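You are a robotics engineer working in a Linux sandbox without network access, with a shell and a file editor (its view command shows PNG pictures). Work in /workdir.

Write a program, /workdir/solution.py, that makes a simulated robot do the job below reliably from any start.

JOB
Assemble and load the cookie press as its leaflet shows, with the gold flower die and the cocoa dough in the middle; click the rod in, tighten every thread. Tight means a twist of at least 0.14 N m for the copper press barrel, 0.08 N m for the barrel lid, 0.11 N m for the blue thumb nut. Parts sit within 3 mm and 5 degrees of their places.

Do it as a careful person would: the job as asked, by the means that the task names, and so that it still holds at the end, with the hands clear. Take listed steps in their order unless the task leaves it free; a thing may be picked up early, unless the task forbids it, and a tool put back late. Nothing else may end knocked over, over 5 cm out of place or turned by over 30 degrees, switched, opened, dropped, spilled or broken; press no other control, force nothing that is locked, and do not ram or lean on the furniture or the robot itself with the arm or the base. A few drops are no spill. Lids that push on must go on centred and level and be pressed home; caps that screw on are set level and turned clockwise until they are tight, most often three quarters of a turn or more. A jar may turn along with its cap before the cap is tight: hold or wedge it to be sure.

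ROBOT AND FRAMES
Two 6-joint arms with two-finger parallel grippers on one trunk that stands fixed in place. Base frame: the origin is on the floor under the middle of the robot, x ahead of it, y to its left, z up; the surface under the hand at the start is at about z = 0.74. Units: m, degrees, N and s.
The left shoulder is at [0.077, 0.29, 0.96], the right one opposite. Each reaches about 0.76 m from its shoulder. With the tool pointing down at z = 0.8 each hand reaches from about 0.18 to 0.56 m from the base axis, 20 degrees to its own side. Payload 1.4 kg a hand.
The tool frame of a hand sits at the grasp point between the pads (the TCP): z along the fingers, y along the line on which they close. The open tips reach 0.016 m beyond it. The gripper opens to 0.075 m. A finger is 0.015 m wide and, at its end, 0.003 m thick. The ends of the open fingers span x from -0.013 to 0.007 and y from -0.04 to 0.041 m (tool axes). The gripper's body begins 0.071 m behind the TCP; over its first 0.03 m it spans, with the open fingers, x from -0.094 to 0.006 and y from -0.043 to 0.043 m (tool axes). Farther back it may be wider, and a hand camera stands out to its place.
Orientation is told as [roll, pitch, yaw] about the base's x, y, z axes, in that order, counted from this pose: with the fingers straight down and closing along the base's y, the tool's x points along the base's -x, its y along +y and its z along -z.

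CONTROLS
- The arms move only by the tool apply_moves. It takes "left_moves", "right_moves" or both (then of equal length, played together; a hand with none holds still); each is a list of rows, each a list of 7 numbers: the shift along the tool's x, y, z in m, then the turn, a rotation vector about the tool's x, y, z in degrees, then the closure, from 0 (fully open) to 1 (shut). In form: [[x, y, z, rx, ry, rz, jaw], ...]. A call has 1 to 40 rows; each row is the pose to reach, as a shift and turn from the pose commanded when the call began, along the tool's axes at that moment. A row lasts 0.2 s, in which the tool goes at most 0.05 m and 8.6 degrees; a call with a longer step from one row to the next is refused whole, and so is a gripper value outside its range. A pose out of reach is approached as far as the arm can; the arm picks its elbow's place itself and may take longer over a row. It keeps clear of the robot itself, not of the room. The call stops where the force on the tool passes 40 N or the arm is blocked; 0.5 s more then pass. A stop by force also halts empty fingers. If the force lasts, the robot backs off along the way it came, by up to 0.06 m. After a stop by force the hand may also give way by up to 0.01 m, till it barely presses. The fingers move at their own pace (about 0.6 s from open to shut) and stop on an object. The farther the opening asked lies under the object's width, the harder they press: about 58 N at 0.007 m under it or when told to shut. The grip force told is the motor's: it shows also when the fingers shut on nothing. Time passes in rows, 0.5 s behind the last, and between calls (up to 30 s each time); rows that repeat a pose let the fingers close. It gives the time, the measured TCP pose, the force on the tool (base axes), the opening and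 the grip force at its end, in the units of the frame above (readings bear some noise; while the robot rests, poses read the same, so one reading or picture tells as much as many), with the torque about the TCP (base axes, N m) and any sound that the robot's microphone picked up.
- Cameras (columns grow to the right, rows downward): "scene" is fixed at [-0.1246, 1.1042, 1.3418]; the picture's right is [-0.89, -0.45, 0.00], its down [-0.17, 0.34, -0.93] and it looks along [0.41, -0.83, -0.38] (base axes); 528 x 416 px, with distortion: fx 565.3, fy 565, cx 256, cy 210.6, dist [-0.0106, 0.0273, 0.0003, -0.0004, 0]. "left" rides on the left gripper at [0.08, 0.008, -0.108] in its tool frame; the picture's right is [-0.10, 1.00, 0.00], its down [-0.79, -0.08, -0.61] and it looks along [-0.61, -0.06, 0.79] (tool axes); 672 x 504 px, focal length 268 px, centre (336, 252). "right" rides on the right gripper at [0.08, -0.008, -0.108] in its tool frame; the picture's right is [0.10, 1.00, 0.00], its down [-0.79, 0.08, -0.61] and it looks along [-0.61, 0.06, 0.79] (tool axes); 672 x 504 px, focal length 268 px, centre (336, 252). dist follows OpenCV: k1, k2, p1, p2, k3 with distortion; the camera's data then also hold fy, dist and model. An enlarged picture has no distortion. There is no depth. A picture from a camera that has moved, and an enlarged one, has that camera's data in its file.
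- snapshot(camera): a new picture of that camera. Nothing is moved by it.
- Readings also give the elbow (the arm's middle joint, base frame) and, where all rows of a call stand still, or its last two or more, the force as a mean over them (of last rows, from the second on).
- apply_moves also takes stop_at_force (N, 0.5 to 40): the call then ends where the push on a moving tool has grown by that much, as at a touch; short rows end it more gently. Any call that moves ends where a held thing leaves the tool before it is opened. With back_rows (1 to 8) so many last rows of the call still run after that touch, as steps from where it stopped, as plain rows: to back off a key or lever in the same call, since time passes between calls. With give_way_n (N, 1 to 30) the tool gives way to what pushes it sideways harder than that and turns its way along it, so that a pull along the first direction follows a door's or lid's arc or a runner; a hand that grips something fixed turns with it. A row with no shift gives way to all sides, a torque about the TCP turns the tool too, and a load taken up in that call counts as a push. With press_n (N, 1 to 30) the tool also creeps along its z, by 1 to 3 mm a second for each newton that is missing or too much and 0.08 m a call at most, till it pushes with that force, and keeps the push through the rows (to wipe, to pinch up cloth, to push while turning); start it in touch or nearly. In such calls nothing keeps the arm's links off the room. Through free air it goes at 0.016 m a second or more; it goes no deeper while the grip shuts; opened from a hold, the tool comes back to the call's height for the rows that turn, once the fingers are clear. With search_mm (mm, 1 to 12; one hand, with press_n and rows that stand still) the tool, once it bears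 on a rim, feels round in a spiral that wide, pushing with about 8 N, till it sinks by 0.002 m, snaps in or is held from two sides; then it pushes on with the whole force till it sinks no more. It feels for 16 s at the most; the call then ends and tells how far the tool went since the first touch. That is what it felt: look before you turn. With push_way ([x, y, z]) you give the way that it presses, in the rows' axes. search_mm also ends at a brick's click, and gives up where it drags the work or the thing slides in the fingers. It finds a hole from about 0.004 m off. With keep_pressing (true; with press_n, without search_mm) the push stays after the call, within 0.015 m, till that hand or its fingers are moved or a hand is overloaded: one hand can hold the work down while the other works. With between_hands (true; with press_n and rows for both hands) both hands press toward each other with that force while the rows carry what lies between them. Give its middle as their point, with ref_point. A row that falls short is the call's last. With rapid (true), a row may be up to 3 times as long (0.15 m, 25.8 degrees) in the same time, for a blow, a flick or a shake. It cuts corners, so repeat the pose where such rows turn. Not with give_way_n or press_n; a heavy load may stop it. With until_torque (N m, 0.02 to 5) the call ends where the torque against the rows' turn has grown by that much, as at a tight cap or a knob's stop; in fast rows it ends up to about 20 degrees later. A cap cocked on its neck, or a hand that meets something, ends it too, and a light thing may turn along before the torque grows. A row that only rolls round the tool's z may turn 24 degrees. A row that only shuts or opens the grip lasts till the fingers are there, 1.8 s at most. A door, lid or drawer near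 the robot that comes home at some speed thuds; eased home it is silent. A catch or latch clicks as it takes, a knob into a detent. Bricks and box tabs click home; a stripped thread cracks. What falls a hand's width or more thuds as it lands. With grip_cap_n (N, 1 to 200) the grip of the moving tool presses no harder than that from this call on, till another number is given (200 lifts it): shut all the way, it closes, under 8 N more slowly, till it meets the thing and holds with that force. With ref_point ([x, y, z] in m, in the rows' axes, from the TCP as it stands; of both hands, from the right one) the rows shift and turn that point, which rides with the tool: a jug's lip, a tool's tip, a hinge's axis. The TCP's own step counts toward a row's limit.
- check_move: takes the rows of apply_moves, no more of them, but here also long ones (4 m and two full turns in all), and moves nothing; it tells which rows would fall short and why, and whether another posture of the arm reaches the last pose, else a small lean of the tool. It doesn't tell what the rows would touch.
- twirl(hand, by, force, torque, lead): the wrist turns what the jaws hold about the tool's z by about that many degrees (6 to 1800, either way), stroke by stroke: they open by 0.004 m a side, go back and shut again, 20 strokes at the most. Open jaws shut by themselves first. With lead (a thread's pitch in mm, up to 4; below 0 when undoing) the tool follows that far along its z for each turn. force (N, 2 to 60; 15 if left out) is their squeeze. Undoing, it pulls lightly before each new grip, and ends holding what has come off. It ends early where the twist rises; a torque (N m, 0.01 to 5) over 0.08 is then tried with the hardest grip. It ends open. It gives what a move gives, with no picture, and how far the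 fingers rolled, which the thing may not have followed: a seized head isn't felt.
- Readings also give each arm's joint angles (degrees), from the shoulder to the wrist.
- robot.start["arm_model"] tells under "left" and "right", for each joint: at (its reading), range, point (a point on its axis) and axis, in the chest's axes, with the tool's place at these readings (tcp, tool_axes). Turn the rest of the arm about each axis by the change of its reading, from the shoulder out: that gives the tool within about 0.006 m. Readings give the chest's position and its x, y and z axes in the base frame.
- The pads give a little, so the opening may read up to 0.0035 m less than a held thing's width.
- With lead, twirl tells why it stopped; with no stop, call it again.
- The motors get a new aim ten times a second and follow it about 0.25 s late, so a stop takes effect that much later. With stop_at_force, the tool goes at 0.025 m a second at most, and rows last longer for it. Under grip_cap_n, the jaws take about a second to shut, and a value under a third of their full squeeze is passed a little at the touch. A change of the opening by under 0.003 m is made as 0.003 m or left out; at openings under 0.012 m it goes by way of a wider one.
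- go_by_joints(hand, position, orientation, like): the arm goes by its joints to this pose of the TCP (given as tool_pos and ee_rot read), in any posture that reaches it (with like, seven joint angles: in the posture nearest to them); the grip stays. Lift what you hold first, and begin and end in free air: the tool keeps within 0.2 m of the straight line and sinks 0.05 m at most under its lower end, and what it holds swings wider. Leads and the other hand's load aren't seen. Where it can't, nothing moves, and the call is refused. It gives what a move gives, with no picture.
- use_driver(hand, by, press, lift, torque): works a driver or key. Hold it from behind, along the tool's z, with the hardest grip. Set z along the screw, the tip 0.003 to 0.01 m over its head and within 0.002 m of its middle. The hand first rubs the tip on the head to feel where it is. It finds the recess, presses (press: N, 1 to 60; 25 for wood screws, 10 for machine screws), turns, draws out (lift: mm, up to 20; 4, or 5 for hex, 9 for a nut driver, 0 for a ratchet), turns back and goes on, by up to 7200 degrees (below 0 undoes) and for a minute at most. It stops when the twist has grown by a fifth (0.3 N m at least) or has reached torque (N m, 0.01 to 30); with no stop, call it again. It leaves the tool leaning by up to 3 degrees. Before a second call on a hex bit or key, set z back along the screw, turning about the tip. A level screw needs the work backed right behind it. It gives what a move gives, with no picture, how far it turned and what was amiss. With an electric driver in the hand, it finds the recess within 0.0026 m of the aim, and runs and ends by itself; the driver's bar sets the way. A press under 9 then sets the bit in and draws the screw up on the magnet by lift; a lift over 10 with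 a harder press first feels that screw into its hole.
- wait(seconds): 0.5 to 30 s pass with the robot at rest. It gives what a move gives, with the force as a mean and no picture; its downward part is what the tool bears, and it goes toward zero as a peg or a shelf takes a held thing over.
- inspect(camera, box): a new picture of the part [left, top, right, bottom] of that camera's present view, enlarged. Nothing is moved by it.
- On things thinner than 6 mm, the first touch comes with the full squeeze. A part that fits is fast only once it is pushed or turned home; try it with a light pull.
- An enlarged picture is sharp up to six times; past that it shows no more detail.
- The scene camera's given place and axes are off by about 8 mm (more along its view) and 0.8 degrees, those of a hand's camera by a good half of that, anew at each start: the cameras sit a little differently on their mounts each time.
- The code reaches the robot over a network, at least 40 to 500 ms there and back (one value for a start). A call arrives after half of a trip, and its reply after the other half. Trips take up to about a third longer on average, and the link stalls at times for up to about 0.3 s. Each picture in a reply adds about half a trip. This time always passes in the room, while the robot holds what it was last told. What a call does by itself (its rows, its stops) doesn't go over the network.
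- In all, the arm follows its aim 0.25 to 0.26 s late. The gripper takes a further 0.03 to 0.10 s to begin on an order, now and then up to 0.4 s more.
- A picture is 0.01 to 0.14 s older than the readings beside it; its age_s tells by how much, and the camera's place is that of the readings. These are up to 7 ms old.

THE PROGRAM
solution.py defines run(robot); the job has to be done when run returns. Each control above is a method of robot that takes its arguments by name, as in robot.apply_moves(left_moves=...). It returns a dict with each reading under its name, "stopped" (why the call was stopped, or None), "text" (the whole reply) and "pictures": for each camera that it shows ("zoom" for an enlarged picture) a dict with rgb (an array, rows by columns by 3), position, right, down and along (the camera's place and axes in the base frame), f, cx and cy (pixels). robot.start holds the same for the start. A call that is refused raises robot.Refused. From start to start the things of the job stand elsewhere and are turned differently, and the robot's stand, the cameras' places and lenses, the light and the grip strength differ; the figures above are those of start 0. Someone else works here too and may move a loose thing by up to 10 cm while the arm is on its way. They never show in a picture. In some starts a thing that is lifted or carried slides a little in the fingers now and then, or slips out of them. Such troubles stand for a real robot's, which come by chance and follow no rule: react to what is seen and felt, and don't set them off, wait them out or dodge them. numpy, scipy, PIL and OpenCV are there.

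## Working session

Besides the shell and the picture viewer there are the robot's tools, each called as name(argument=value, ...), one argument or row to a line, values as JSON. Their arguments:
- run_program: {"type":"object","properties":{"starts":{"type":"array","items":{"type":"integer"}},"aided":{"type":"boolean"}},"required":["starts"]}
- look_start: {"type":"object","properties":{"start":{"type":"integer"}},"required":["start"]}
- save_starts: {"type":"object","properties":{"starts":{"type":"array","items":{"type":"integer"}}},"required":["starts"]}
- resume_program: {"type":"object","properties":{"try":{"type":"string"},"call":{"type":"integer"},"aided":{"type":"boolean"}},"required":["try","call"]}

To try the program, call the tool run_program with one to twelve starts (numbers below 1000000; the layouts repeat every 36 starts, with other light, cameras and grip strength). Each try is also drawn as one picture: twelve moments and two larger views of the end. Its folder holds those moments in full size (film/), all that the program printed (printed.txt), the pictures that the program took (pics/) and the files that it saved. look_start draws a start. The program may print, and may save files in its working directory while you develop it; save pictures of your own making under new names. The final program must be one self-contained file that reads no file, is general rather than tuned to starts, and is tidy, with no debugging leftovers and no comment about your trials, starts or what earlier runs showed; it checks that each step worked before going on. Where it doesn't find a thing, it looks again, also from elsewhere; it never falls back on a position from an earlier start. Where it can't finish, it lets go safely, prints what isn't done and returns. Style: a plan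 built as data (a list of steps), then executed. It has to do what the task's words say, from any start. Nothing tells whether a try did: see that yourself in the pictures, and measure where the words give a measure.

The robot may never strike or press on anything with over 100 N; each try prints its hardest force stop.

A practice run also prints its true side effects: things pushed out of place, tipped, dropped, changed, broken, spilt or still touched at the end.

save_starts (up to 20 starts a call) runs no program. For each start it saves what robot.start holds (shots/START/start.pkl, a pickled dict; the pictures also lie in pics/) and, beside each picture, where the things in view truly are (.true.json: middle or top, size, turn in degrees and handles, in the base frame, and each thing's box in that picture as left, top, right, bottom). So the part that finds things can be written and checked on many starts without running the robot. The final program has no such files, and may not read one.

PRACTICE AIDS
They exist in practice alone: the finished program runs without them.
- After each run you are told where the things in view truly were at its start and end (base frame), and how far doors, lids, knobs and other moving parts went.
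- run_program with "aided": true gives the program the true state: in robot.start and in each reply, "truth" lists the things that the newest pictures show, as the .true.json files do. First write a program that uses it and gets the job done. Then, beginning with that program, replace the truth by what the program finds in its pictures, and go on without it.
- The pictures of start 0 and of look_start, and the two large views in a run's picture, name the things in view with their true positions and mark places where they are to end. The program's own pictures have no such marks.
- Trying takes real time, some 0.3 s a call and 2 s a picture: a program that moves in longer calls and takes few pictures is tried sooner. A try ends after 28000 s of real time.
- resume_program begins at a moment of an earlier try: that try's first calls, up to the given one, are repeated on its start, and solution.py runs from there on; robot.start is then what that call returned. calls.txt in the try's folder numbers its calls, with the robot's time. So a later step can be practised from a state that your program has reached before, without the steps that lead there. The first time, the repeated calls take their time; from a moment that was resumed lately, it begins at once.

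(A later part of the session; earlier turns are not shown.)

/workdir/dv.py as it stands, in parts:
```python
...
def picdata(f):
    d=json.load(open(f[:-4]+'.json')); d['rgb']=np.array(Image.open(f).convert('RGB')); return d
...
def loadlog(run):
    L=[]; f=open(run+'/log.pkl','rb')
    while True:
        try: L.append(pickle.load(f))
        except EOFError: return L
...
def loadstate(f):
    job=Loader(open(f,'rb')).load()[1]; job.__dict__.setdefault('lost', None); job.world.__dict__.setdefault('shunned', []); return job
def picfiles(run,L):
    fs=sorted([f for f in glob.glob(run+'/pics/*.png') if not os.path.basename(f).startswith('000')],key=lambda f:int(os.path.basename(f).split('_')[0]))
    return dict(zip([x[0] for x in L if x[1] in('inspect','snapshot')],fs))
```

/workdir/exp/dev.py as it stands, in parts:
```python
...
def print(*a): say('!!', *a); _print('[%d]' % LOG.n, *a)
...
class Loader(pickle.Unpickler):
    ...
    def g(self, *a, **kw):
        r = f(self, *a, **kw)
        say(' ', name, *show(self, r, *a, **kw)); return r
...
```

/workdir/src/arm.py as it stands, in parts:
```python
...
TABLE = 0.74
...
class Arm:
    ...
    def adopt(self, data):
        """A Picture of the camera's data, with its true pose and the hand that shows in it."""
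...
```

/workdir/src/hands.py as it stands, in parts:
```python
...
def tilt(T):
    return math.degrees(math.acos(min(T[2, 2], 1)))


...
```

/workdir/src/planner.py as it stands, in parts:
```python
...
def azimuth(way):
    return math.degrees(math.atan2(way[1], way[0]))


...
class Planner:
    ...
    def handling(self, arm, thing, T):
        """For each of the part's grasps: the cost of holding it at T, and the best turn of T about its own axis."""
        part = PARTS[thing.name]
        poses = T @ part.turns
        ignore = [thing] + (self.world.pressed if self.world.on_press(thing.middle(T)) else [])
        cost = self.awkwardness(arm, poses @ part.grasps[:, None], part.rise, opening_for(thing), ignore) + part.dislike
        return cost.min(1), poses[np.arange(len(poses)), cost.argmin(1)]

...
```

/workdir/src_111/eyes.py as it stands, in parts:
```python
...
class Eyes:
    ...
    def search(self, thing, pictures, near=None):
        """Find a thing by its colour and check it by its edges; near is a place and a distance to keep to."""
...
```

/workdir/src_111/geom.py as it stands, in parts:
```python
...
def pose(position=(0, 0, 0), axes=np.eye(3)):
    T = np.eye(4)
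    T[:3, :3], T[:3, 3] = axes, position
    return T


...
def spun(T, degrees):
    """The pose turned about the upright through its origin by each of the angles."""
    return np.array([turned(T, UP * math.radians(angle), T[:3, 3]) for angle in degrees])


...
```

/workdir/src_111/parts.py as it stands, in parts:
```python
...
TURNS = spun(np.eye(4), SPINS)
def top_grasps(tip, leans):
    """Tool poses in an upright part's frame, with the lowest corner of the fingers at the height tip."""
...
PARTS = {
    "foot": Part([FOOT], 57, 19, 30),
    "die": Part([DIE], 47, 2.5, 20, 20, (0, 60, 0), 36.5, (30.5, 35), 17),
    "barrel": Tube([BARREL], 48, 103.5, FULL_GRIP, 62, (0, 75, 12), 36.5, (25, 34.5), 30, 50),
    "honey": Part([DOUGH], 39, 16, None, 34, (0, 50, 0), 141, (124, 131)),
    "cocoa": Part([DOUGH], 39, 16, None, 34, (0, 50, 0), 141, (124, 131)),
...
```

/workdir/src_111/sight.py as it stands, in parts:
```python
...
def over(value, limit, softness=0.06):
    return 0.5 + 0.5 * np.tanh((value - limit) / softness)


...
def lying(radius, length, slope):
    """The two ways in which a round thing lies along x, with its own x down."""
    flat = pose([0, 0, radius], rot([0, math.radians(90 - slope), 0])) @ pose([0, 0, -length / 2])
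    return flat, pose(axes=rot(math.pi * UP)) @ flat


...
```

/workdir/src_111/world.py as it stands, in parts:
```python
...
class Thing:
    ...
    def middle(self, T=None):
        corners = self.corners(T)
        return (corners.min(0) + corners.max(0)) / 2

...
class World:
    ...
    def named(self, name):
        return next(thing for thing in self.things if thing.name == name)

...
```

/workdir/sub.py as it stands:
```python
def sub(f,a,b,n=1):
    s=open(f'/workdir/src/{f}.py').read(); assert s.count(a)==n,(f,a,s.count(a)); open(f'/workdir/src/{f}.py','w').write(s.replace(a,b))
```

```bash
cd /workdir && cat src/arm.py; cat dry.py
```

```text
# --- One arm ----------------------------------------------------------------------------------------------------------

TABLE = 0.74
# The hand in its tool frame: solids that hide things from its camera, and balls (x, y, z, radius) that cover it.
FINGER = np.array([(6.5, 0, 15.7), (-4.6, 0, 15.8), (-16.9, 0, 2.2), (-34.6, 0, -24.9), (6.45, 2.5, 15.25),
                   (7.6, 6.6, -13.2), (9.3, 20, -49.7), (6.1, 1.7, 15.8), (7, 0, -50), (-50, 0, -50),
                   (-4.6, 2.5, 15.3), (-45, 18, -50)])
PALM = Block([(x, y, z) for x in (-94, 9) for y in (-50, 50) for z in (-62, -125)])
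FINGER_BALLS = np.array([(5, 1.5, 14.5, 1.5), (-3, 1.5, 14.5, 1.5), (4.5, 2, 7, 2.5), (-9, 2, 7, 2), (4, 2.5, -2, 3),
                         (-17, 2, -2, 2.5), (4, 3.5, -15, 4), (-12, 3.5, -15, 4), (-27, 3, -15, 4), (1, 7, -32, 7),
                         (-22, 7, -32, 7), (-44, 5, -32, 6), (-3, 11, -52, 11), (-35, 11, -52, 11), (-62, 8, -48, 9),
                         (-92, 8, -58, 9)]) / 1000
HAND_BALLS = np.array([(x, y, -86, 15) for x in (-9, -44, -79) for y in (-28, 0, 28)]
                      + [(-44, 0, -122, 32), (-44, 0, -160, 34), (15, 0, -118, 14), (50, 0, -122, 14),
                         (88, 0, -121, 24)]) / 1000
# For each joint: how far it trails its aim, how unevenly it starts, the least move worth making, and N m per radian.
FRICTION = np.radians([0.2, 0.8, 0.5, 0.2, 0.22, 0.22])
SCATTER = np.radians([0.06, 0.17, 0.3, 0.13, 0.05, 0.1])
SLACK = np.radians([0.12, 0, 0, 0, 0.2, 0.4])
STIFFNESS = np.array([80, 80, 80, 10, 10, 10])
FULL_GRIP = 200
ROW = 0.048, 8.4  # The longest shift and turn of a row.
FLICK = 0.14


class Trouble(Exception):
    """A step did not go as it should."""


class Lost(Trouble):
    """A thing is not where it should be."""

    def __init__(self, thing, where):
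        super().__init__(f"the {thing.name} is not {where}")
        self.thing = thing


class Arm:
    """One arm with its camera. Joint angles q and poses are true ones: the readings plus the offsets found."""

    def __init__(self, robot, side):
        start = robot.start
        self.robot, self.side = robot, side
        self.sign = 1 if side == "left" else -1
        chest = pose(start["chest position"], np.array(start["chest axes"]).T)
        self.chain = self.told = Chain(start["arm_model"][side], chest)
        self.base = self.chain.points[0] * [1, 1, 0]
        self.offsets, self.errors, self.heard = np.zeros(6), np.zeros(14), ""
        self.note(start)
        along, right = unit([-0.6095, -0.06 * self.sign, 0.7905]), unit([-0.098 * self.sign, 0.9952, 0])
        self.told_mount = camera_pose({"position": [0.0798, 0.008 * self.sign, -0.1077], "right": right,
                                       "down": np.cross(along, right), "along": along})
        self.mount = self.seen_mount = self.told_mount
        self.aim, self.adrift = self.reading, False
        self.friction, self.sag, self.way = FRICTION.copy(), np.zeros(6), np.zeros(6)
        self.doubt = np.array([np.diag([0.004, 0.25 * friction]) ** 2 for friction in FRICTION])
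        self.jaw, self.held, self.strained, self.anchored = 0.0, None, False, False
        self.fingers = [Block(FINGER * [1, s, 1]) for s in (-1, 1)]

    def note(self, reply):
        """Take over this arm's readings from a reply."""
        told = {key[len(self.side) + 1:]: value for key, value in reply.items() if key.startswith(self.side + "_")}
        self.reading = self.told.solve(pose(told["tool_pos"], hand_axes(*told["ee_rot"][::-1])))[0]
        self.width, self.squeeze = told["width"], told["grasp_force"]
        self.force, self.torque = np.array(told.get("mean force", told["ft_force"])), np.array(told["torque"])
        short = self.side + " hand out of reach" in reply["text"]
        self.stopped = reply["stopped"] or ("out of reach" if short else None)
        self.heard += " ".join(line for line in reply["text"].splitlines() if "heard" in line)

    @property
    def q(self):
        return self.reading + self.offsets

    @property
    def tool(self):
        return self.chain.forward(self.q)

    def hand_solids(self):
        tool = self.tool
        fingers = [(finger, tool @ pose([0, s * self.width / 2, 0])) for finger, s in zip(self.fingers, (-1, 1))]
        return fingers + [(PALM, tool)]

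    def balls(self, q, width=None):
        """Centres [..., n, 3] and radii of balls that cover the hand, wrist and arm."""
        links = self.chain.links(q)
        tool = links[..., 5, :, :] @ self.chain.tool
        half = np.array([0, (max(self.width, 0.0751 * (1 - self.jaw)) if width is None else width) / 2, 0, 0])
        hand = np.vstack([FINGER_BALLS + half, (FINGER_BALLS + half) * [1, -1, 1, 1], HAND_BALLS])
        centres = [carried(tool, hand[:, :3])]
        p = self.chain.points
        on_links = [(1, p[1:2] + np.outer([0.5, 0.75, 1], p[2] - p[1])),
                    (2, p[2:3] + np.outer([0.25, 0.5, 0.75, 1], p[3] - p[2])),
                    (3, np.array([p[4] + 0.02 * unit(p[4] - self.chain.wrist)]))]
        centres += [carried(links[..., link, :, :], points) for link, points in on_links]
        return np.concatenate(centres, -2), np.r_[hand[:, 3], np.full(8, 0.042)]

    def send(self, aims, **options):
        """Play commanded joint angles as rows."""
        aims, longer = np.clip(aims, self.told.low, self.told.high), 3 if options.get("rapid") else 1
        for _ in range(3):
            tools = self.chain.forward(np.vstack([self.aim, aims]))
            counts = [int(max(np.divide(gap(a, b), ROW)) / longer) + 1 for a, b in zip(tools, tools[1:])]
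            starts = np.vstack([self.aim, aims])
            aims = np.vstack([np.linspace(a, b, n + 1)[1:] for a, b, n in zip(starts, aims, counts)])
        for part in np.split(aims, range(40, len(aims), 40)):
            steps = inv(self.chain.forward(self.aim)) @ self.chain.forward(part)
            rows = np.c_[steps[:, :3, 3], np.degrees(rotvec(steps[:, :3, :3])), np.full(len(part), self.jaw)]
            self.note(self.robot.apply_moves(**{self.side + "_moves": rows.tolist()}, **options))
            self.aim = part[-1]
            if self.stopped:
                self.lose_aim()
                break

    def lose_aim(self):
        """After a stop, the pose that the robot counts its rows from is no longer known exactly."""
        self.aim, self.adrift, self.way = self.reading + self.sag, True, np.zeros(6)
        self.doubt[:, 0, 0] += 1e-4

    def regain_aim(self):
        """Make the commanded pose known again, by commanding the present one outright."""
        if self.adrift:
            T = self.told.forward(self.reading)
            position, orientation = T[:3, 3].tolist(), rpy(T[:3, :3]).tolist()
            self.note(self.robot.go_by_joints(hand=self.side, position=position, orientation=orientation))
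            self.aim, self.adrift, self.sag, self.way = self.told.solve(T)[0], False, np.zeros(6), np.zeros(6)

    def follow(self, path, speed, steady=False, learn=True, push=0.0, **options):
        """Move along joint angles at a speed in m a row.

        Each joint is led by its sag and friction, and by what it takes to push down with push N."""
        path = np.vstack([self.q, path])
        tools = self.chain.forward(path)
        shift = np.linalg.norm(np.diff(tools[:, :3, 3], axis=0), axis=1)
        turn = np.linalg.norm(rotvec(np.swapaxes(tools[:-1, :3, :3], 1, 2) @ tools[1:, :3, :3]), axis=1)
        turn = np.maximum(turn, np.abs(np.diff(path, axis=0)).max(1))
        turn_speed = min(0.4 if options.get("rapid") else 0.14 if steady else 0.1, 5 * speed)
        rows = np.r_[0, np.cumsum(np.maximum(shift / speed, turn / turn_speed) + 1e-9)]
        count = int(rows[-1] * (1 if steady else 1.5)) + (1 if steady else 2)
        share = np.arange(count + 1) / count
        share = share if steady else share ** 2 * (3 - 2 * share)
        goals = np.stack([np.interp(share * rows[-1], rows, joint) for joint in path.T], 1)
        aims, mark, way = [], goals[0], np.zeros(6)
        for goal in goals[1:]:
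            moves = np.abs(goal - mark) > 5e-4
            way, mark = np.where(moves, np.sign(goal - mark), way), np.where(moves, goal, mark)
            lead = self.sag + self.friction * way + (self.bearing(goal, push) if push else 0)
            aims.append(goal - self.offsets + lead)
        before, self.way, self.strained = self.reading, way, True
        self.send(np.array(aims), **options)
        self.doubt[:, 0, 0] += 1e-4 * shift.sum() + 1e-7
        if learn and not (self.stopped or options or push):
            surprise = np.clip(self.aim - self.reading - self.sag - self.friction * way, -0.02, 0.02)
            gone, sent = np.abs(self.reading - before), np.abs(mark - goals[0]) > 5e-4
            surprise = np.where(gone < 5e-4, np.abs(goals[-1] - goals[0]).clip(0, 0.003) * way, surprise)
            # A joint that creeps although it was to stay shows that its sag has changed.
            crept = ~sent & (gone > 0.0025)
            self.doubt[:, 0, 0] += crept * gone ** 2
            self.learn(surprise, sent | crept, 0.002 + 0.06 * speed)

    def learn(self, surprise, moved, noise):
        """A Kalman step for each joint's sag and friction, from how far it ended off its expected place."""
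        effect = np.stack([moved, self.way * moved], 1)
        spread = np.einsum("jab,jb->ja", self.doubt, effect)
        gain = spread / (np.sum(spread * effect, 1) + noise ** 2)[:, None]
        self.doubt -= gain[:, :, None] * spread[:, None]
        self.sag = np.clip(self.sag + gain[:, 0] * surprise, -0.04, 0.04)
        self.friction = np.clip(self.friction + gain[:, 1] * surprise, 0.3 * FRICTION, 2.5 * FRICTION)

    def line(self, goal, start=None):
        """Joint angles along the straight way to a pose."""
        start = self.tool if start is None else start
        shift, turn = gap(start, goal)
        count = int(max(shift / 0.004, turn / 2)) + 1
        path, room = self.chain.solve(np.array([between(start, goal, (k + 1) / count) for k in range(count)]))
        if room[-1] < -0.02:
            raise Trouble(f"the {self.side} arm cannot reach there")
        return path

    def slide(self, goal, within=None, point=(0, 0, 0), speed=0.008, rise=0.45):
        """Go straight to a pose.

        With within, correct until a point of the tool is that near; its height counts by the share rise."""

        def miss(q):
            tool = self.chain.forward(q)
            shift, turn = apply(goal, point) - apply(tool, point), rotvec(goal[:3, :3] @ tool[:3, :3].T)
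            return np.r_[shift * [1, 1, rise], 0.04 * turn]

        if gap(self.tool, goal)[0] > 0.004 or gap(self.tool, goal)[1] > 1.5:
            self.follow(self.line(goal), speed)
            self.expect_free()
        for attempt in range(8 if within else 0):
            if np.linalg.norm(miss(self.q)) < within * (1 + attempt / 6):
                break
            if attempt > 1 and np.linalg.norm(miss(self.q)) > 0.012:
                raise Trouble(f"the {self.side} hand does not get to its place")
            self.nudge(miss)

    def nudge(self, miss):
        """Correct a small miss, a function of the joint angles, with the joints that do it with the least scatter."""
        now = miss(self.q)
        J = np.array([(now - miss(self.q + 1e-4 * joint)) / 1e-4 for joint in np.eye(6)]).T
        choices = []
        for used in np.array(list(np.ndindex((2,) * 6))[1:]):
            step = np.linalg.lstsq(J * used, now, rcond=1e-6)[0] * used
            choices.append((np.sum((J @ step - now) ** 2) + np.sum((J * SCATTER * used) ** 2), step))
        self.follow([self.q + min(choices, key=lambda choice: choice[0])[1]], 0.01, steady=True)
        self.expect_free()

    def bearing(self, q, force):
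        """How far each joint has to be aimed beyond its place for the tool to push down with a force."""
        heights = self.chain.forward(np.vstack([q, q + 1e-4 * np.eye(6)]))[:, 2, 3]
        return -force * (heights[1:] - heights[0]) / 1e-4 / STIFFNESS

    def flick(self, bottom):
        """Aim steadily down to a pose and snatch the aim back, so that the hand turns round some 0.02 m short of it."""
        aims = np.array([shifted(bottom, share * FLICK * UP) for share in (1, 0.75, 0.5, 0.25, 0, 1)])
        path = self.chain.solve(aims)[0]
        self.send(path - self.offsets, rapid=True)

    def expect_free(self):
        if self.stopped:
            raise Trouble(f"the {self.side} arm was stopped: {self.stopped}")

    def rest(self):
        """Take a fresh reading."""
        self.note(self.robot.wait(seconds=0.5))
        return self

    def relax(self):
        """Aim each joint at where it is, so that it rests in the middle of its friction."""
        if self.strained:
            self.follow([self.q], 0.01, steady=True)
            self.strained = False

    def spans(self, width, within):
        """Whether the opening is that of fingers whose pads press on something so wide."""
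        return abs(self.width + 0.0015 - width) < within

    def open_on_the_way(self, opening):
        self.jaw = float(np.clip(1 - opening / 0.0751, 0, 1))

    def set_jaw(self, opening, force=None):
        """Open to a width, or shut (opening 0) with a force."""
        self.relax()
        self.jaw = float(np.clip(1 - opening / 0.0751, 0, 1))
        self.doubt[:, 0, 0] += 1e-5
        self.send(np.array([self.aim] * 2), **({} if force is None else {"grip_cap_n": force}))

    def step_jaw(self, opening):
        self.jaw = 1 - opening / 0.0751
        self.send(np.array([self.aim]))

    def gauge(self, opening):
        """Go to about that opening and tell it more finely than it reads.

        The jaws move by whole millimetres, so how they round a half shows on which side of the reading they are."""
        self.set_jaw(opening + 0.0045, FULL_GRIP)
        asked = self.width - 0.0045
        self.step_jaw(asked)
        return asked + math.copysign(0.00039, self.width - asked)

    def pinch(self, width):
        """Hold something brittle with a few newtons: close to its width, and a little more if that is hardly felt.

        The jaws squeeze hard if their step ends short of what was asked, so a little less than the step is asked."""
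        aim = width + 0.0001
        for _ in range(2):
            opening = self.gauge(width + 0.005)
            aim = opening - math.floor((opening - aim + 0.001) * 1000) / 1000
            self.step_jaw(aim + 0.00027)
            if self.squeeze + self.rest().squeeze > 1.8:
                return
            aim -= 0.0005

    def picture(self, points=None):
        """A new picture, enlarged round the points if any are given; T is the camera's pose."""
        box = None
        if points is not None:
            seen = apply(inv(self.tool @ self.mount), points)
            pixels = 267.6 * seen[:, :2] / np.maximum(seen[:, 2:], 0.02) + [336, 252]
            low, high = np.clip(pixels.min(0), 0, [672, 504]), np.clip(pixels.max(0), 0, [672, 504])
            size = np.array([4, 3]) * int(np.clip(np.max((high - low) / [4, 3]) + 1, 28, 168))
            corner = np.clip((low + high - size) / 2, 0, [672, 504] - size).astype(int)
            box = [*corner.tolist(), *(corner + size).tolist()] if size[0] < 600 else None
        if box:
            data = self.robot.inspect(camera=self.side, box=box)["pictures"]["zoom"]
        else:
            data = self.robot.snapshot(camera=self.side)["pictures"][self.side]
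        return self.adopt(data)

    def adopt(self, data):
        """A Picture of the camera's data, with its true pose and the hand that shows in it."""
        self.reading = self.told.solve(camera_pose(data) @ inv(self.told_mount))[0]
        picture = Picture(data)
        picture.arm, picture.reading = self, self.reading
        self.place(picture)
        picture.hand = [(shape, inv(picture.T) @ T) for shape, T in self.hand_solids()]
        return picture

    def place(self, picture):
        picture.T, picture.maps = self.chain.forward(picture.reading + self.offsets) @ self.mount, {}

    def corrected(self, errors):
        """Joint offsets, kinematics and camera mount for errors of the joints (6), stand (5) and camera aim (3)."""
        foot = pose(self.told.points[0])
        stand = foot @ pose(errors[6:9], rot([*errors[9:11], 0])) @ inv(foot)
        chain = self.told.moved(stand)
        chain.low, chain.high = chain.low + errors[:6], chain.high + errors[:6]
        return errors[:6], chain, pose(axes=rot(errors[11:])) @ self.seen_mount

    def find_mount(self, picture):
        """Place the camera on the hand by the edges of the open fingers."""
        body = []
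        for s in (-1, 1):
            v = FINGER * [1, s, 1] + [0, s * self.width * 500, 0]
            edges = (0, 1), (1, 2), (2, 3), (4, 5), (5, 6)
            lines = [(0.9 * v[a] + 0.1 * v[b], 0.1 * v[a] + 0.9 * v[b]) for a, b in edges]
            body.append((Lines(v, lines + [(v[7] - [0, 0.4, 0], v[7] + [0, 0.4, 0])]), np.eye(4)))
        guess = inv(self.told_mount)
        fit = locate(picture, body, guess, pose(axes=guess[:3, :3]), [0.005] * 3 + [0.008] * 3)
        if fit is None or fit.support < 0.5:
            return False
        self.mount = self.seen_mount = inv(fit.T)
        return True


def camera_pose(data):
    u, _, v = np.linalg.svd(np.array([data["right"], data["down"], data["along"]]).T)
    return pose(data["position"], u @ v)
from dv import *
from t24 import truth
import traceback
class Dry:
    class Refused(Exception): pass
    def __init__(s):
        s.start=Fake('runs/059_start1').start; s.n=0; s.t=0; s.q={}; s.cart={}; s.aim={}; s.w={'left':.075,'right':.075}; s.f={'left':0,'right':0}; s.low=(1,); s.step=None
    def bind(s,job):
        s.job=job
        for a in job.world.arms: s.q[a.side]=s.aim[a.side]=a.reading.copy()
    def reply(s,text='',tq=0):
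        r={'stopped':None,'text':text}; s.n+=1; s.t+=0.7
        for a in s.job.world.arms:
            T=a.told.forward(s.q[a.side])
            for k,v in dict(tool_pos=T[:3,3],ee_rot=rpy(T[:3,:3]),width=s.w[a.side],grasp_force=s.f[a.side],ft_force=[0,0,0],torque=[0,0,tq]).items(): r[a.side+'_'+k]=v
        return r
    def wait(s,seconds): return s.reply(tq=s.tq)
    def apply_moves(s,left_moves=None,right_moves=None,**kw):
        side='left' if left_moves else 'right'; rows=np.array(left_moves or right_moves); a=getattr(s.job.world,side); T=s.cart.setdefault(side,a.told.forward(s.aim[side])); s.t+=0.2*len(rows); s.cart[side]=T@pose(rows[-1,:3],rot(np.radians(rows[-1,3:6])))
        for r in rows:
            s.aim[side],room=a.told.solve(T@pose(r[:3],rot(np.radians(r[3:6]))))
            if room<-0.04 and s.low!=s.step: s.low=s.step; print('   out of range',s.step,'%.2f'%room,np.degrees(s.aim[side]).round(),[f.name for f in traceback.extract_stack()][1:-2])
            s.q[side]=np.clip(s.q[side],s.aim[side]-FRICTION,s.aim[side]+FRICTION)
        if 'grip_cap_n' in kw: s.q[side]=s.aim[side].copy()
        w=0.0751*(1-rows[-1,6]); want=getattr(s,'want',0)
        s.w[side],s.f[side]=(max(w,want-0.001),3) if w<want and (w==0 or want>0.035 and w>want-.004) else (w,0)
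        if w==0 and a.anchored: s.w[side]=0.009
        s.tq=0.3 if s.step and s.step[0]=='screw' and s.job.world.named(s.step[1]).screwed>360*THREADS[s.step[1]].turns-65 else 0
        return s.reply('heard: snap' if s.step and s.step[0]=='click' and kw.get('rapid') else '',s.tq)
def layout(W,s):
    cal=pickle.load(open(f'cal/{s if 1<=s<=12 else 4}.pkl','rb')); W.table=cal['table']
    if 1<=s<=12: W.things=[Thing(n,T) for n,T in cal['things'] if n!='clutter']+[Thing('clutter',pose(TABLE*UP),[Block(c*1000)]) for c in cal['clutter']]
    else:
        W.things=true_things(truth(s)); names=[t.name for t in W.things]
        if 'rod holder' not in names: W.things.append(Thing('rod holder',shifted(W.named('rod').T,-0.008*UP)))
        if 'rod' not in names: W.things.append(Thing('rod',shifted(W.named('rod holder').T,0.008*UP)))
        x=min(min(t.corners()[:,0].min() for t in W.things)-0.02,np.mean([t.middle()[0] for t in W.things])-0.195)
        W.table=spatial.ConvexHull([(x,-.27),(x,.6),(.85,.6),(.85,-.27)]).equations
Hands.close_up=lambda s,*a: None; Arm.gauge=lambda s,o: (s.set_jaw(o,200),s.width)[1]
def _spot(s,arm,thing,*a,**k): s.world.robot.t+=0.3
Hands.upside_down=lambda s,arm: False; Hands.spot=_spot; Hands.feel=lambda s,arm: None; Hands.sight=lambda s,arm: np.zeros(3); Job.read_square=lambda *a: None
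Job.level=lambda s,arm,thing: -thing.screwed/360*THREADS[thing.name].pitch
_shut=Hands.shut
def shut(s,arm,thing,force): s.world.robot.want=PARTS[thing.name].width; return _shut(s,arm,thing,force)
Hands.shut=shut
_take=Hands.take
def take(s,thing,move):
    OUT.append('%s:%s%.0f/%.0f'%(thing.name[:3],move.arm.side[0].upper(),tilt(move.start@move.grasp@pose(axes=FINGERS_DOWN)),move.cost)); return _take(s,thing,move)
Hands.take=take
_sw=Planner.sweep
def sweep(s,*a):
    r=_sw(s,*a)
    if s.world.robot.step[0]=='screw' and traceback.extract_stack()[-2].name=='screw': OUT.append('<%d>'%(5*len(r)))
    return r
Planner.sweep=sweep
for s in map(int,sys.argv[1:] if __name__=='__main__' else []):
    r=Dry(); job=Job(r); r.bind(job); layout(job.world,s); OUT=[]; t0=time.time()
    try:
        for r.step in PLAN[1:]:
            job.part=None; getattr(job,r.step[0])(r.step[1])
            if len(sys.argv)==2: OUT.append('[%d %.0f]'%(r.n,r.t))
            if r.step[0]=='stand': OUT.append('%s@%.2f,%.2f'%(job.worker.side[0],*job.planner.site[:2]))
        err=''
    except Exception as e:
        err='FAIL %s %r %s'%(r.step,e,[f'{f.name}:{f.lineno}' for f in traceback.extract_tb(e.__traceback__)][1:])
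    print(s,'%.0fs'%(time.time()-t0),r.n,'%.0f'%r.t,' '.join(OUT),err,flush=True)
```

```bash
cd /workdir && grep -n "def hand_axes" -A8 src/geom.py && grep -n "def spun" -A6 src/geom.py && cat > t107.py <<'E'
from dv import *
run='runs/111_start120'; job=loadstate(run+'/state_06.pkl'); W=job.world; P=job.planner
for l in (0,30,50,-30): print(l, top_grasps(0.016,[l])[0][:3].round(3).tolist())
d=W.named('cocoa'); print([ (t.name,t.middle().round(3).tolist()) for t in W.things])
leans=(-60,-50,-40,-30,-20,-10,0,10,20,27,34,40,45,50,60,70)
part=PARTS['cocoa']; part.grasps=top_grasps(0.016,leans); part.turns=np.array([TURNS]*len(leans)); part.dislike=np.zeros((len(leans),1)); part.fit=np.abs(leans)<35
print(leans)
for spot in ([0.479,0.28,TABLE],[0.35,0.1,TABLE],[0.45,0.0,TABLE]):
    W.things=[t for t in W.things if t.name in ('cocoa','foot')]
    print(spot,'upright',[P.handling(a,d,pose(spot))[0].round(0).tolist() for a in W.arms][0])
    for yaw in range(0,360,45):
        T=spun(pose(spot),[yaw])[0]@lying(0.0195,0.0294,0)[0]
        print('  ',yaw,np.min([P.handling(a,d,T)[0] for a in W.arms],0).round(0).tolist())
E
python3 t107.py
```

```text
98:def hand_axes(yaw, pitch=0.0, roll=0.0):
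99-    """Tool axes, fingers down, then rolled, pitched and yawed (degrees)."""
100-    return Rotation.from_euler("xyz", [roll, pitch, yaw], degrees=True).as_matrix() @ FINGERS_DOWN
101-
102-
103-def rpy(axes):
104-    return Rotation.from_matrix(axes @ FINGERS_DOWN).as_euler("xyz", degrees=True)
105-
106-
68:def spun(T, degrees):
69-    """The pose turned about the upright through its origin by each of the angles."""
70-    return np.array([turned(T, UP * math.radians(angle), T[:3, 3]) for angle in degrees])
71-
72-
73-def swing(a, b):
74-    """Rotation vector that takes direction a to direction b."""
0 [[-1.0, 0.0, 0.0, 0.001], [0.0, 1.0, 0.0, -0.0], [0.0, 0.0, -1.0, 0.032]]
30 [[-0.866, 0.0, 0.5, -0.004], [0.0, 1.0, 0.0, -0.0], [-0.5, 0.0, -0.866, 0.033]]
50 [[-0.643, 0.0, 0.766, -0.007], [0.0, 1.0, 0.0, -0.0], [-0.766, 0.0, -0.643, 0.031]]
-30 [[-0.866, 0.0, -0.5, 0.006], [0.0, 1.0, 0.0, -0.0], [0.5, 0.0, -0.866, 0.032]]
[('die holder', [0.464, 0.332, 0.746]), ('die', [0.355, 0.239, 0.764]), ('other die', [0.383, 0.329, 0.763]), ('other die', [0.543, 0.334, 0.763]), ('plate', [0.395, -0.082, 0.746]), ('cocoa', [0.376, -0.047, 0.759]), ('honey', [0.357, 0.239, 0.778]), ('honey', [0.438, -0.082, 0.759]), ('foot', [0.355, 0.24, 0.809]), ('lid', [0.513, 0.421, 0.751]), ('nut', [0.619, 0.1, 0.748]), ('rod holder', [0.55, 0.031, 0.756]), ('rod', [0.55, 0.031, 0.795]), ('handle', [0.343, 0.066, 0.746]), ('piston', [0.471, 0.216, 0.753]), ('clutter', [0.606, 0.585, 0.762]), ('clutter', [0.696, 0.611, 0.762]), ('clutter', [0.81, 0.624, 0.762]), ('clutter', [0.812, -0.049, 0.762]), ('clutter', [0.831, 0.222, 0.762]), ('clutter', [0.843, 0.126, 0.762]), ('clutter', [0.849, 0.575, 0.762])]
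(-60, -50, -40, -30, -20, -10, 0, 10, 20, 27, 34, 40, 45, 50, 60, 70)
[0.479, 0.28, 0.74] upright [inf, inf, 6.0, 4.0, 3.0, 2.0, 1.0, 1.0, 2.0, 3.0, 4.0, 5.0, 6.0, 8.0, inf, inf]
   0 [inf, inf, inf, inf, inf, inf, inf, inf, inf, inf, inf, inf, inf, inf, inf, inf]
   45 [inf, inf, inf, inf, inf, inf, inf, inf, inf, inf, inf, inf, inf, inf, 9.0, 4.0]
   90 [5.0, 7.0, 10.0, inf, inf, inf, inf, inf, inf, inf, inf, inf, inf, 7.0, 4.0, 3.0]
   135 [4.0, 6.0, 8.0, inf, inf, inf, inf, inf, inf, inf, inf, inf, inf, inf, inf, inf]
   180 [5.0, 7.0, 10.0, inf, inf, inf, inf, inf, inf, inf, inf, inf, inf, inf, inf, inf]
   225 [4.0, 6.0, 10.0, inf, inf, inf, inf, inf, inf, inf, inf, inf, inf, inf, inf, 10.0]
   270 [5.0, 8.0, inf, inf, inf, inf, inf, inf, inf, inf, inf, inf, inf, 7.0, 4.0, 3.0]
   315 [inf, inf, inf, inf, inf, inf, inf, inf, inf, inf, inf, inf, inf, inf, 10.0, 4.0]
[0.35, 0.1, 0.74] upright [inf, inf, 6.0, 4.0, 2.0, 1.0, 1.0, 1.0, 2.0, 3.0, 4.0, 5.0, 6.0, 8.0, inf, inf]
   0 [inf, inf, inf, inf, inf, inf, inf, inf, inf, inf, inf, inf, inf, inf, 5.0, 3.0]
   45 [6.0, 10.0, inf, inf, inf, inf, inf, inf, inf, inf, inf, inf, inf, 7.0, 4.0, 3.0]
   90 [inf, inf, inf, inf, inf, inf, inf, inf, inf, inf, inf, inf, inf, inf, inf, inf]
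   135 [4.0, 5.0, 8.0, inf, inf, inf, inf, inf, inf, inf, inf, inf, inf, inf, 6.0, 4.0]
   180 [5.0, 11.0, inf, inf, inf, inf, inf, inf, inf, inf, inf, inf, inf, inf, 12.0, 7.0]
   225 [3.0, 5.0, 8.0, inf, inf, inf, inf, inf, inf, inf, inf, inf, inf, 7.0, 4.0, 3.0]
   270 [4.0, 6.0, 8.0, inf, inf, inf, inf, inf, inf, inf, inf, inf, inf, inf, 4.0, 3.0]
   315 [5.0, 7.0, 9.0, inf, inf, inf, inf, inf, inf, inf, inf, inf, inf, 8.0, 4.0, 3.0]
[0.45, 0.0, 0.74] upright [inf, inf, 7.0, 4.0, 3.0, 2.0, 2.0, 2.0, 2.0, 3.0, 4.0, 5.0, 6.0, 7.0, inf, inf]
   0 [inf, inf, inf, inf, inf, inf, inf, inf, inf, inf, inf, inf, inf, inf, inf, inf]
   45 [5.0, 10.0, inf, inf, inf, inf, inf, inf, inf, inf, inf, inf, inf, inf, 5.0, 4.0]
   90 [4.0, 6.0, 8.0, inf, inf, inf, inf, inf, inf, inf, inf, inf, inf, inf, 12.0, 8.0]
   135 [3.0, 5.0, 8.0, inf, inf, inf, inf, inf, inf, inf, inf, inf, inf, 8.0, 4.0, 3.0]
   180 [4.0, 6.0, 8.0, inf, inf, inf, inf, inf, inf, inf, inf, inf, inf, inf, inf, inf]
   225 [3.0, 5.0, 8.0, inf, inf, inf, inf, inf, inf, inf, inf, inf, inf, 8.0, 4.0, 3.0]
   270 [4.0, 6.0, 8.0, inf, inf, inf, inf, inf, inf, inf, inf, inf, inf, inf, 9.0, 8.0]
   315 [6.0, 11.0, inf, inf, inf, inf, inf, inf, inf, inf, inf, inf, inf, inf, 5.0, 4.0]
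```

```bash
cd /workdir && cat > e21.py <<'E'
from sub import sub
sub('sight','''    with which a patch counts as this thing, and the ways it may lie."""

    def __init__(self, colour, size, height, least, lies=(np.eye(4),)):
        self.colour, self.least, self.lies = colour, least, lies
''','''    with which a patch counts as this thing, the ways it may lie, and those in which it lies only after a fall."""

    def __init__(self, colour, size, height, least, lies=(np.eye(4),), fallen=()):
        self.colour, self.least, self.lies, self.fallen = colour, least, lies, fallen
''')
sub('sight','''LOOKS = {
''','''TOPPLED = spun(np.eye(4), range(0, 360, 20)) @ lying(0.0195, 0.0294, 0)[0]
LOOKS = {
''')
sub('sight','''over(-light, 0.22, 0.1), (39, 39), 25, 0.78),''','''over(-light, 0.22, 0.1), (39, 39), 25, 0.78, fallen=TOPPLED),''')
sub('sight','''over(light, -0.15, 0.1), (39, 39), 25, 0.7),''','''over(light, -0.15, 0.1), (39, 39), 25, 0.7, fallen=TOPPLED),''')
sub('eyes','''    def search(self, thing, pictures, near=None):''','''    def search(self, thing, pictures, near=None, fallen=False):''')
sub('eyes','''            tries.append(self.weigh(thing, max(tries, key=first)[1], pictures))
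''','''            if fallen and max(tries, key=first)[0] < 0.8:
                tries += [self.weigh(thing, T @ lie, pictures) for lie in look.fallen]
            tries.append(self.weigh(thing, max(tries, key=first)[1], pictures))
''')
E
python3 e21.py; cat > t108.py <<'E'
from dv import *
run='runs/111_start120'; L=loadlog(run); pf=picfiles(run,L); job=loadstate(run+'/state_06.pkl'); W=job.world
pics=[]
for n,name,args,r in L:
    if name=='snapshot' and 270<n<=321:
        arm=getattr(W,args['camera']); arm.width=.075; pics.append(arm.adopt(picdata(pf[n])))
print(len(pics))
E=job.eyes; d=W.named('cocoa'); p=W.named('piston'); d0=d.T
_w=E.weigh
def weigh(t,g,pc):
    r=_w(t,g,pc); print('   ',t.middle(g).round(3),'%.0f'%tilt(g),'%.0f'%azimuth(g[:3,2]),'-> %.2f'%r[0],'%.0f'%azimuth(r[1][:3,2])); return r
E.weigh=weigh
for k in (4,12):
    t0=time.time(); print(E.search(p,pics[:k],(p.middle(),0.1)),p.middle().round(3),time.time()-t0)
    t0=time.time(); print(E.search(d,pics[:k],(np.array([.45,.15,.76]),0.14),True),d.middle().round(3),tilt(d.T),azimuth(d.T[:3,2]),time.time()-t0); d.T=d0
E
python3 t108.py; grep -i "cocoa\|piston" runs/111_start120/*.txt | tail -8
```

```text
24
    [0.5  0.17 0.75] 0 0 -> 0.63 0
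    [0.5  0.17 0.75] 0 0 -> 0.64 0
    [0.44 0.17 0.75] 0 0 -> 0.08 0
    [0.45 0.17 0.75] 0 0 -> 0.10 0
    [0.38 0.18 0.75] 0 0 -> 0.11 0
    [0.37 0.18 0.75] 0 0 -> 0.13 0
    [0.44 0.27 0.75] 0 0 -> 0.10 0
    [0.44 0.27 0.75] 0 0 -> 0.10 0
    [0.41 0.27 0.75] 0 0 -> 0.12 0
    [0.41 0.27 0.75] 0 0 -> 0.15 0
    [0.45 0.25 0.75] 0 0 -> 0.08 0
    [0.45 0.25 0.75] 0 0 -> 0.08 0
    [0.4  0.2  0.75] 0 0 -> 0.09 0
    [0.4  0.2  0.75] 0 0 -> 0.10 0
True [0.5  0.17 0.75] 0.6369452476501465
    [0.47 0.21 0.76] 0 0 -> 0.47 0
    [0.47 0.21 0.76] 90 0 -> 0.84 13
    [0.47 0.21 0.76] 90 20 -> 0.84 13
    [0.47 0.21 0.76] 90 40 -> 0.61 23
    [0.47 0.21 0.76] 90 60 -> 0.37 60
    [0.47 0.21 0.76] 90 80 -> 0.47 88
    [0.47 0.21 0.76] 90 100 -> 0.57 101
    [0.47 0.21 0.76] 90 120 -> 0.53 115
    [0.47 0.21 0.76] 90 140 -> 0.45 142
    [0.47 0.21 0.76] 90 160 -> 0.48 163
    [0.47 0.21 0.76] 90 180 -> 0.80 -167
    [0.47 0.21 0.76] 90 -160 -> 0.86 -166
    [0.47 0.21 0.76] 90 -140 -> 0.59 -159
    [0.47 0.21 0.76] 90 -120 -> 0.36 -115
    [0.47 0.21 0.76] 90 -100 -> 0.43 -100
    [0.47 0.21 0.76] 90 -80 -> 0.54 -82
    [0.47 0.21 0.76] 90 -60 -> 0.56 -65
    [0.47 0.21 0.76] 90 -40 -> 0.41 -47
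    [0.47 0.21 0.76] 90 -20 -> 0.44 -21
    [0.47 0.21 0.76] 90 -166 -> 0.86 -166
True [0.47 0.21 0.76] 90.0 -166.26494449156868 1.1985597610473633
    [0.5  0.17 0.75] 0 0 -> 0.68 0
    [0.5  0.17 0.75] 0 0 -> 0.68 0
    [0.44 0.17 0.75] 0 0 -> 0.09 0
    [0.44 0.17 0.75] 0 0 -> 0.11 0
    [0.41 0.21 0.75] 0 0 -> 0.16 0
    [0.41 0.21 0.75] 0 0 -> 0.14 0
True [0.5  0.17 0.75] 0.6538701057434082
    [0.47 0.21 0.76] 0 0 -> 0.53 0
    [0.47 0.21 0.76] 90 0 -> 0.85 13
    [0.47 0.21 0.76] 90 20 -> 0.86 13
    [0.47 0.21 0.76] 90 40 -> 0.58 33
    [0.47 0.21 0.76] 90 60 -> 0.40 57
    [0.47 0.21 0.76] 90 80 -> 0.48 88
    [0.47 0.21 0.76] 90 100 -> 0.57 103
    [0.47 0.21 0.76] 90 120 -> 0.53 115
    [0.47 0.21 0.76] 90 140 -> 0.47 136
    [0.47 0.21 0.76] 90 160 -> 0.50 176
    [0.47 0.21 0.76] 90 180 -> 0.85 -168
    [0.47 0.21 0.76] 90 -160 -> 0.87 -166
    [0.47 0.21 0.76] 90 -140 -> 0.58 -156
    [0.47 0.21 0.76] 90 -120 -> 0.40 -126
    [0.47 0.21 0.76] 90 -100 -> 0.48 -94
    [0.47 0.21 0.76] 90 -80 -> 0.56 -77
    [0.47 0.21 0.76] 90 -60 -> 0.57 -65
    [0.47 0.21 0.76] 90 -40 -> 0.40 -48
    [0.47 0.21 0.76] 90 -20 -> 0.48 -11
    [0.47 0.21 0.76] 90 -166 -> 0.88 -167
True [0.47 0.21 0.76] 90.0 -166.60285220545626 1.665198802947998
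runs/111_start120/trace.txt:[270]   find cocoa sup 0.04 seen 140 shift [10.03 20.14  1.2 ] turn [ 0. -0.  0.]
runs/111_start120/trace.txt:[270] !! insert cocoa: the cocoa is not where it was
runs/111_start120/trace.txt:[321] !! insert cocoa: the cocoa is not to be seen anywhere
runs/111_start120/trace.txt:[372] !! insert cocoa: the cocoa is not to be seen anywhere
runs/111_start120/trace.txt:[423] !! insert cocoa: the cocoa is not to be seen anywhere
runs/111_start120/trace.txt:[474] !! insert cocoa: the cocoa is not to be seen anywhere
runs/111_start120/trace.txt:<run_path>.Lost: the cocoa is not to be seen anywhere
runs/111_start120/trace.txt:[475] !! Not done from insert cocoa
```

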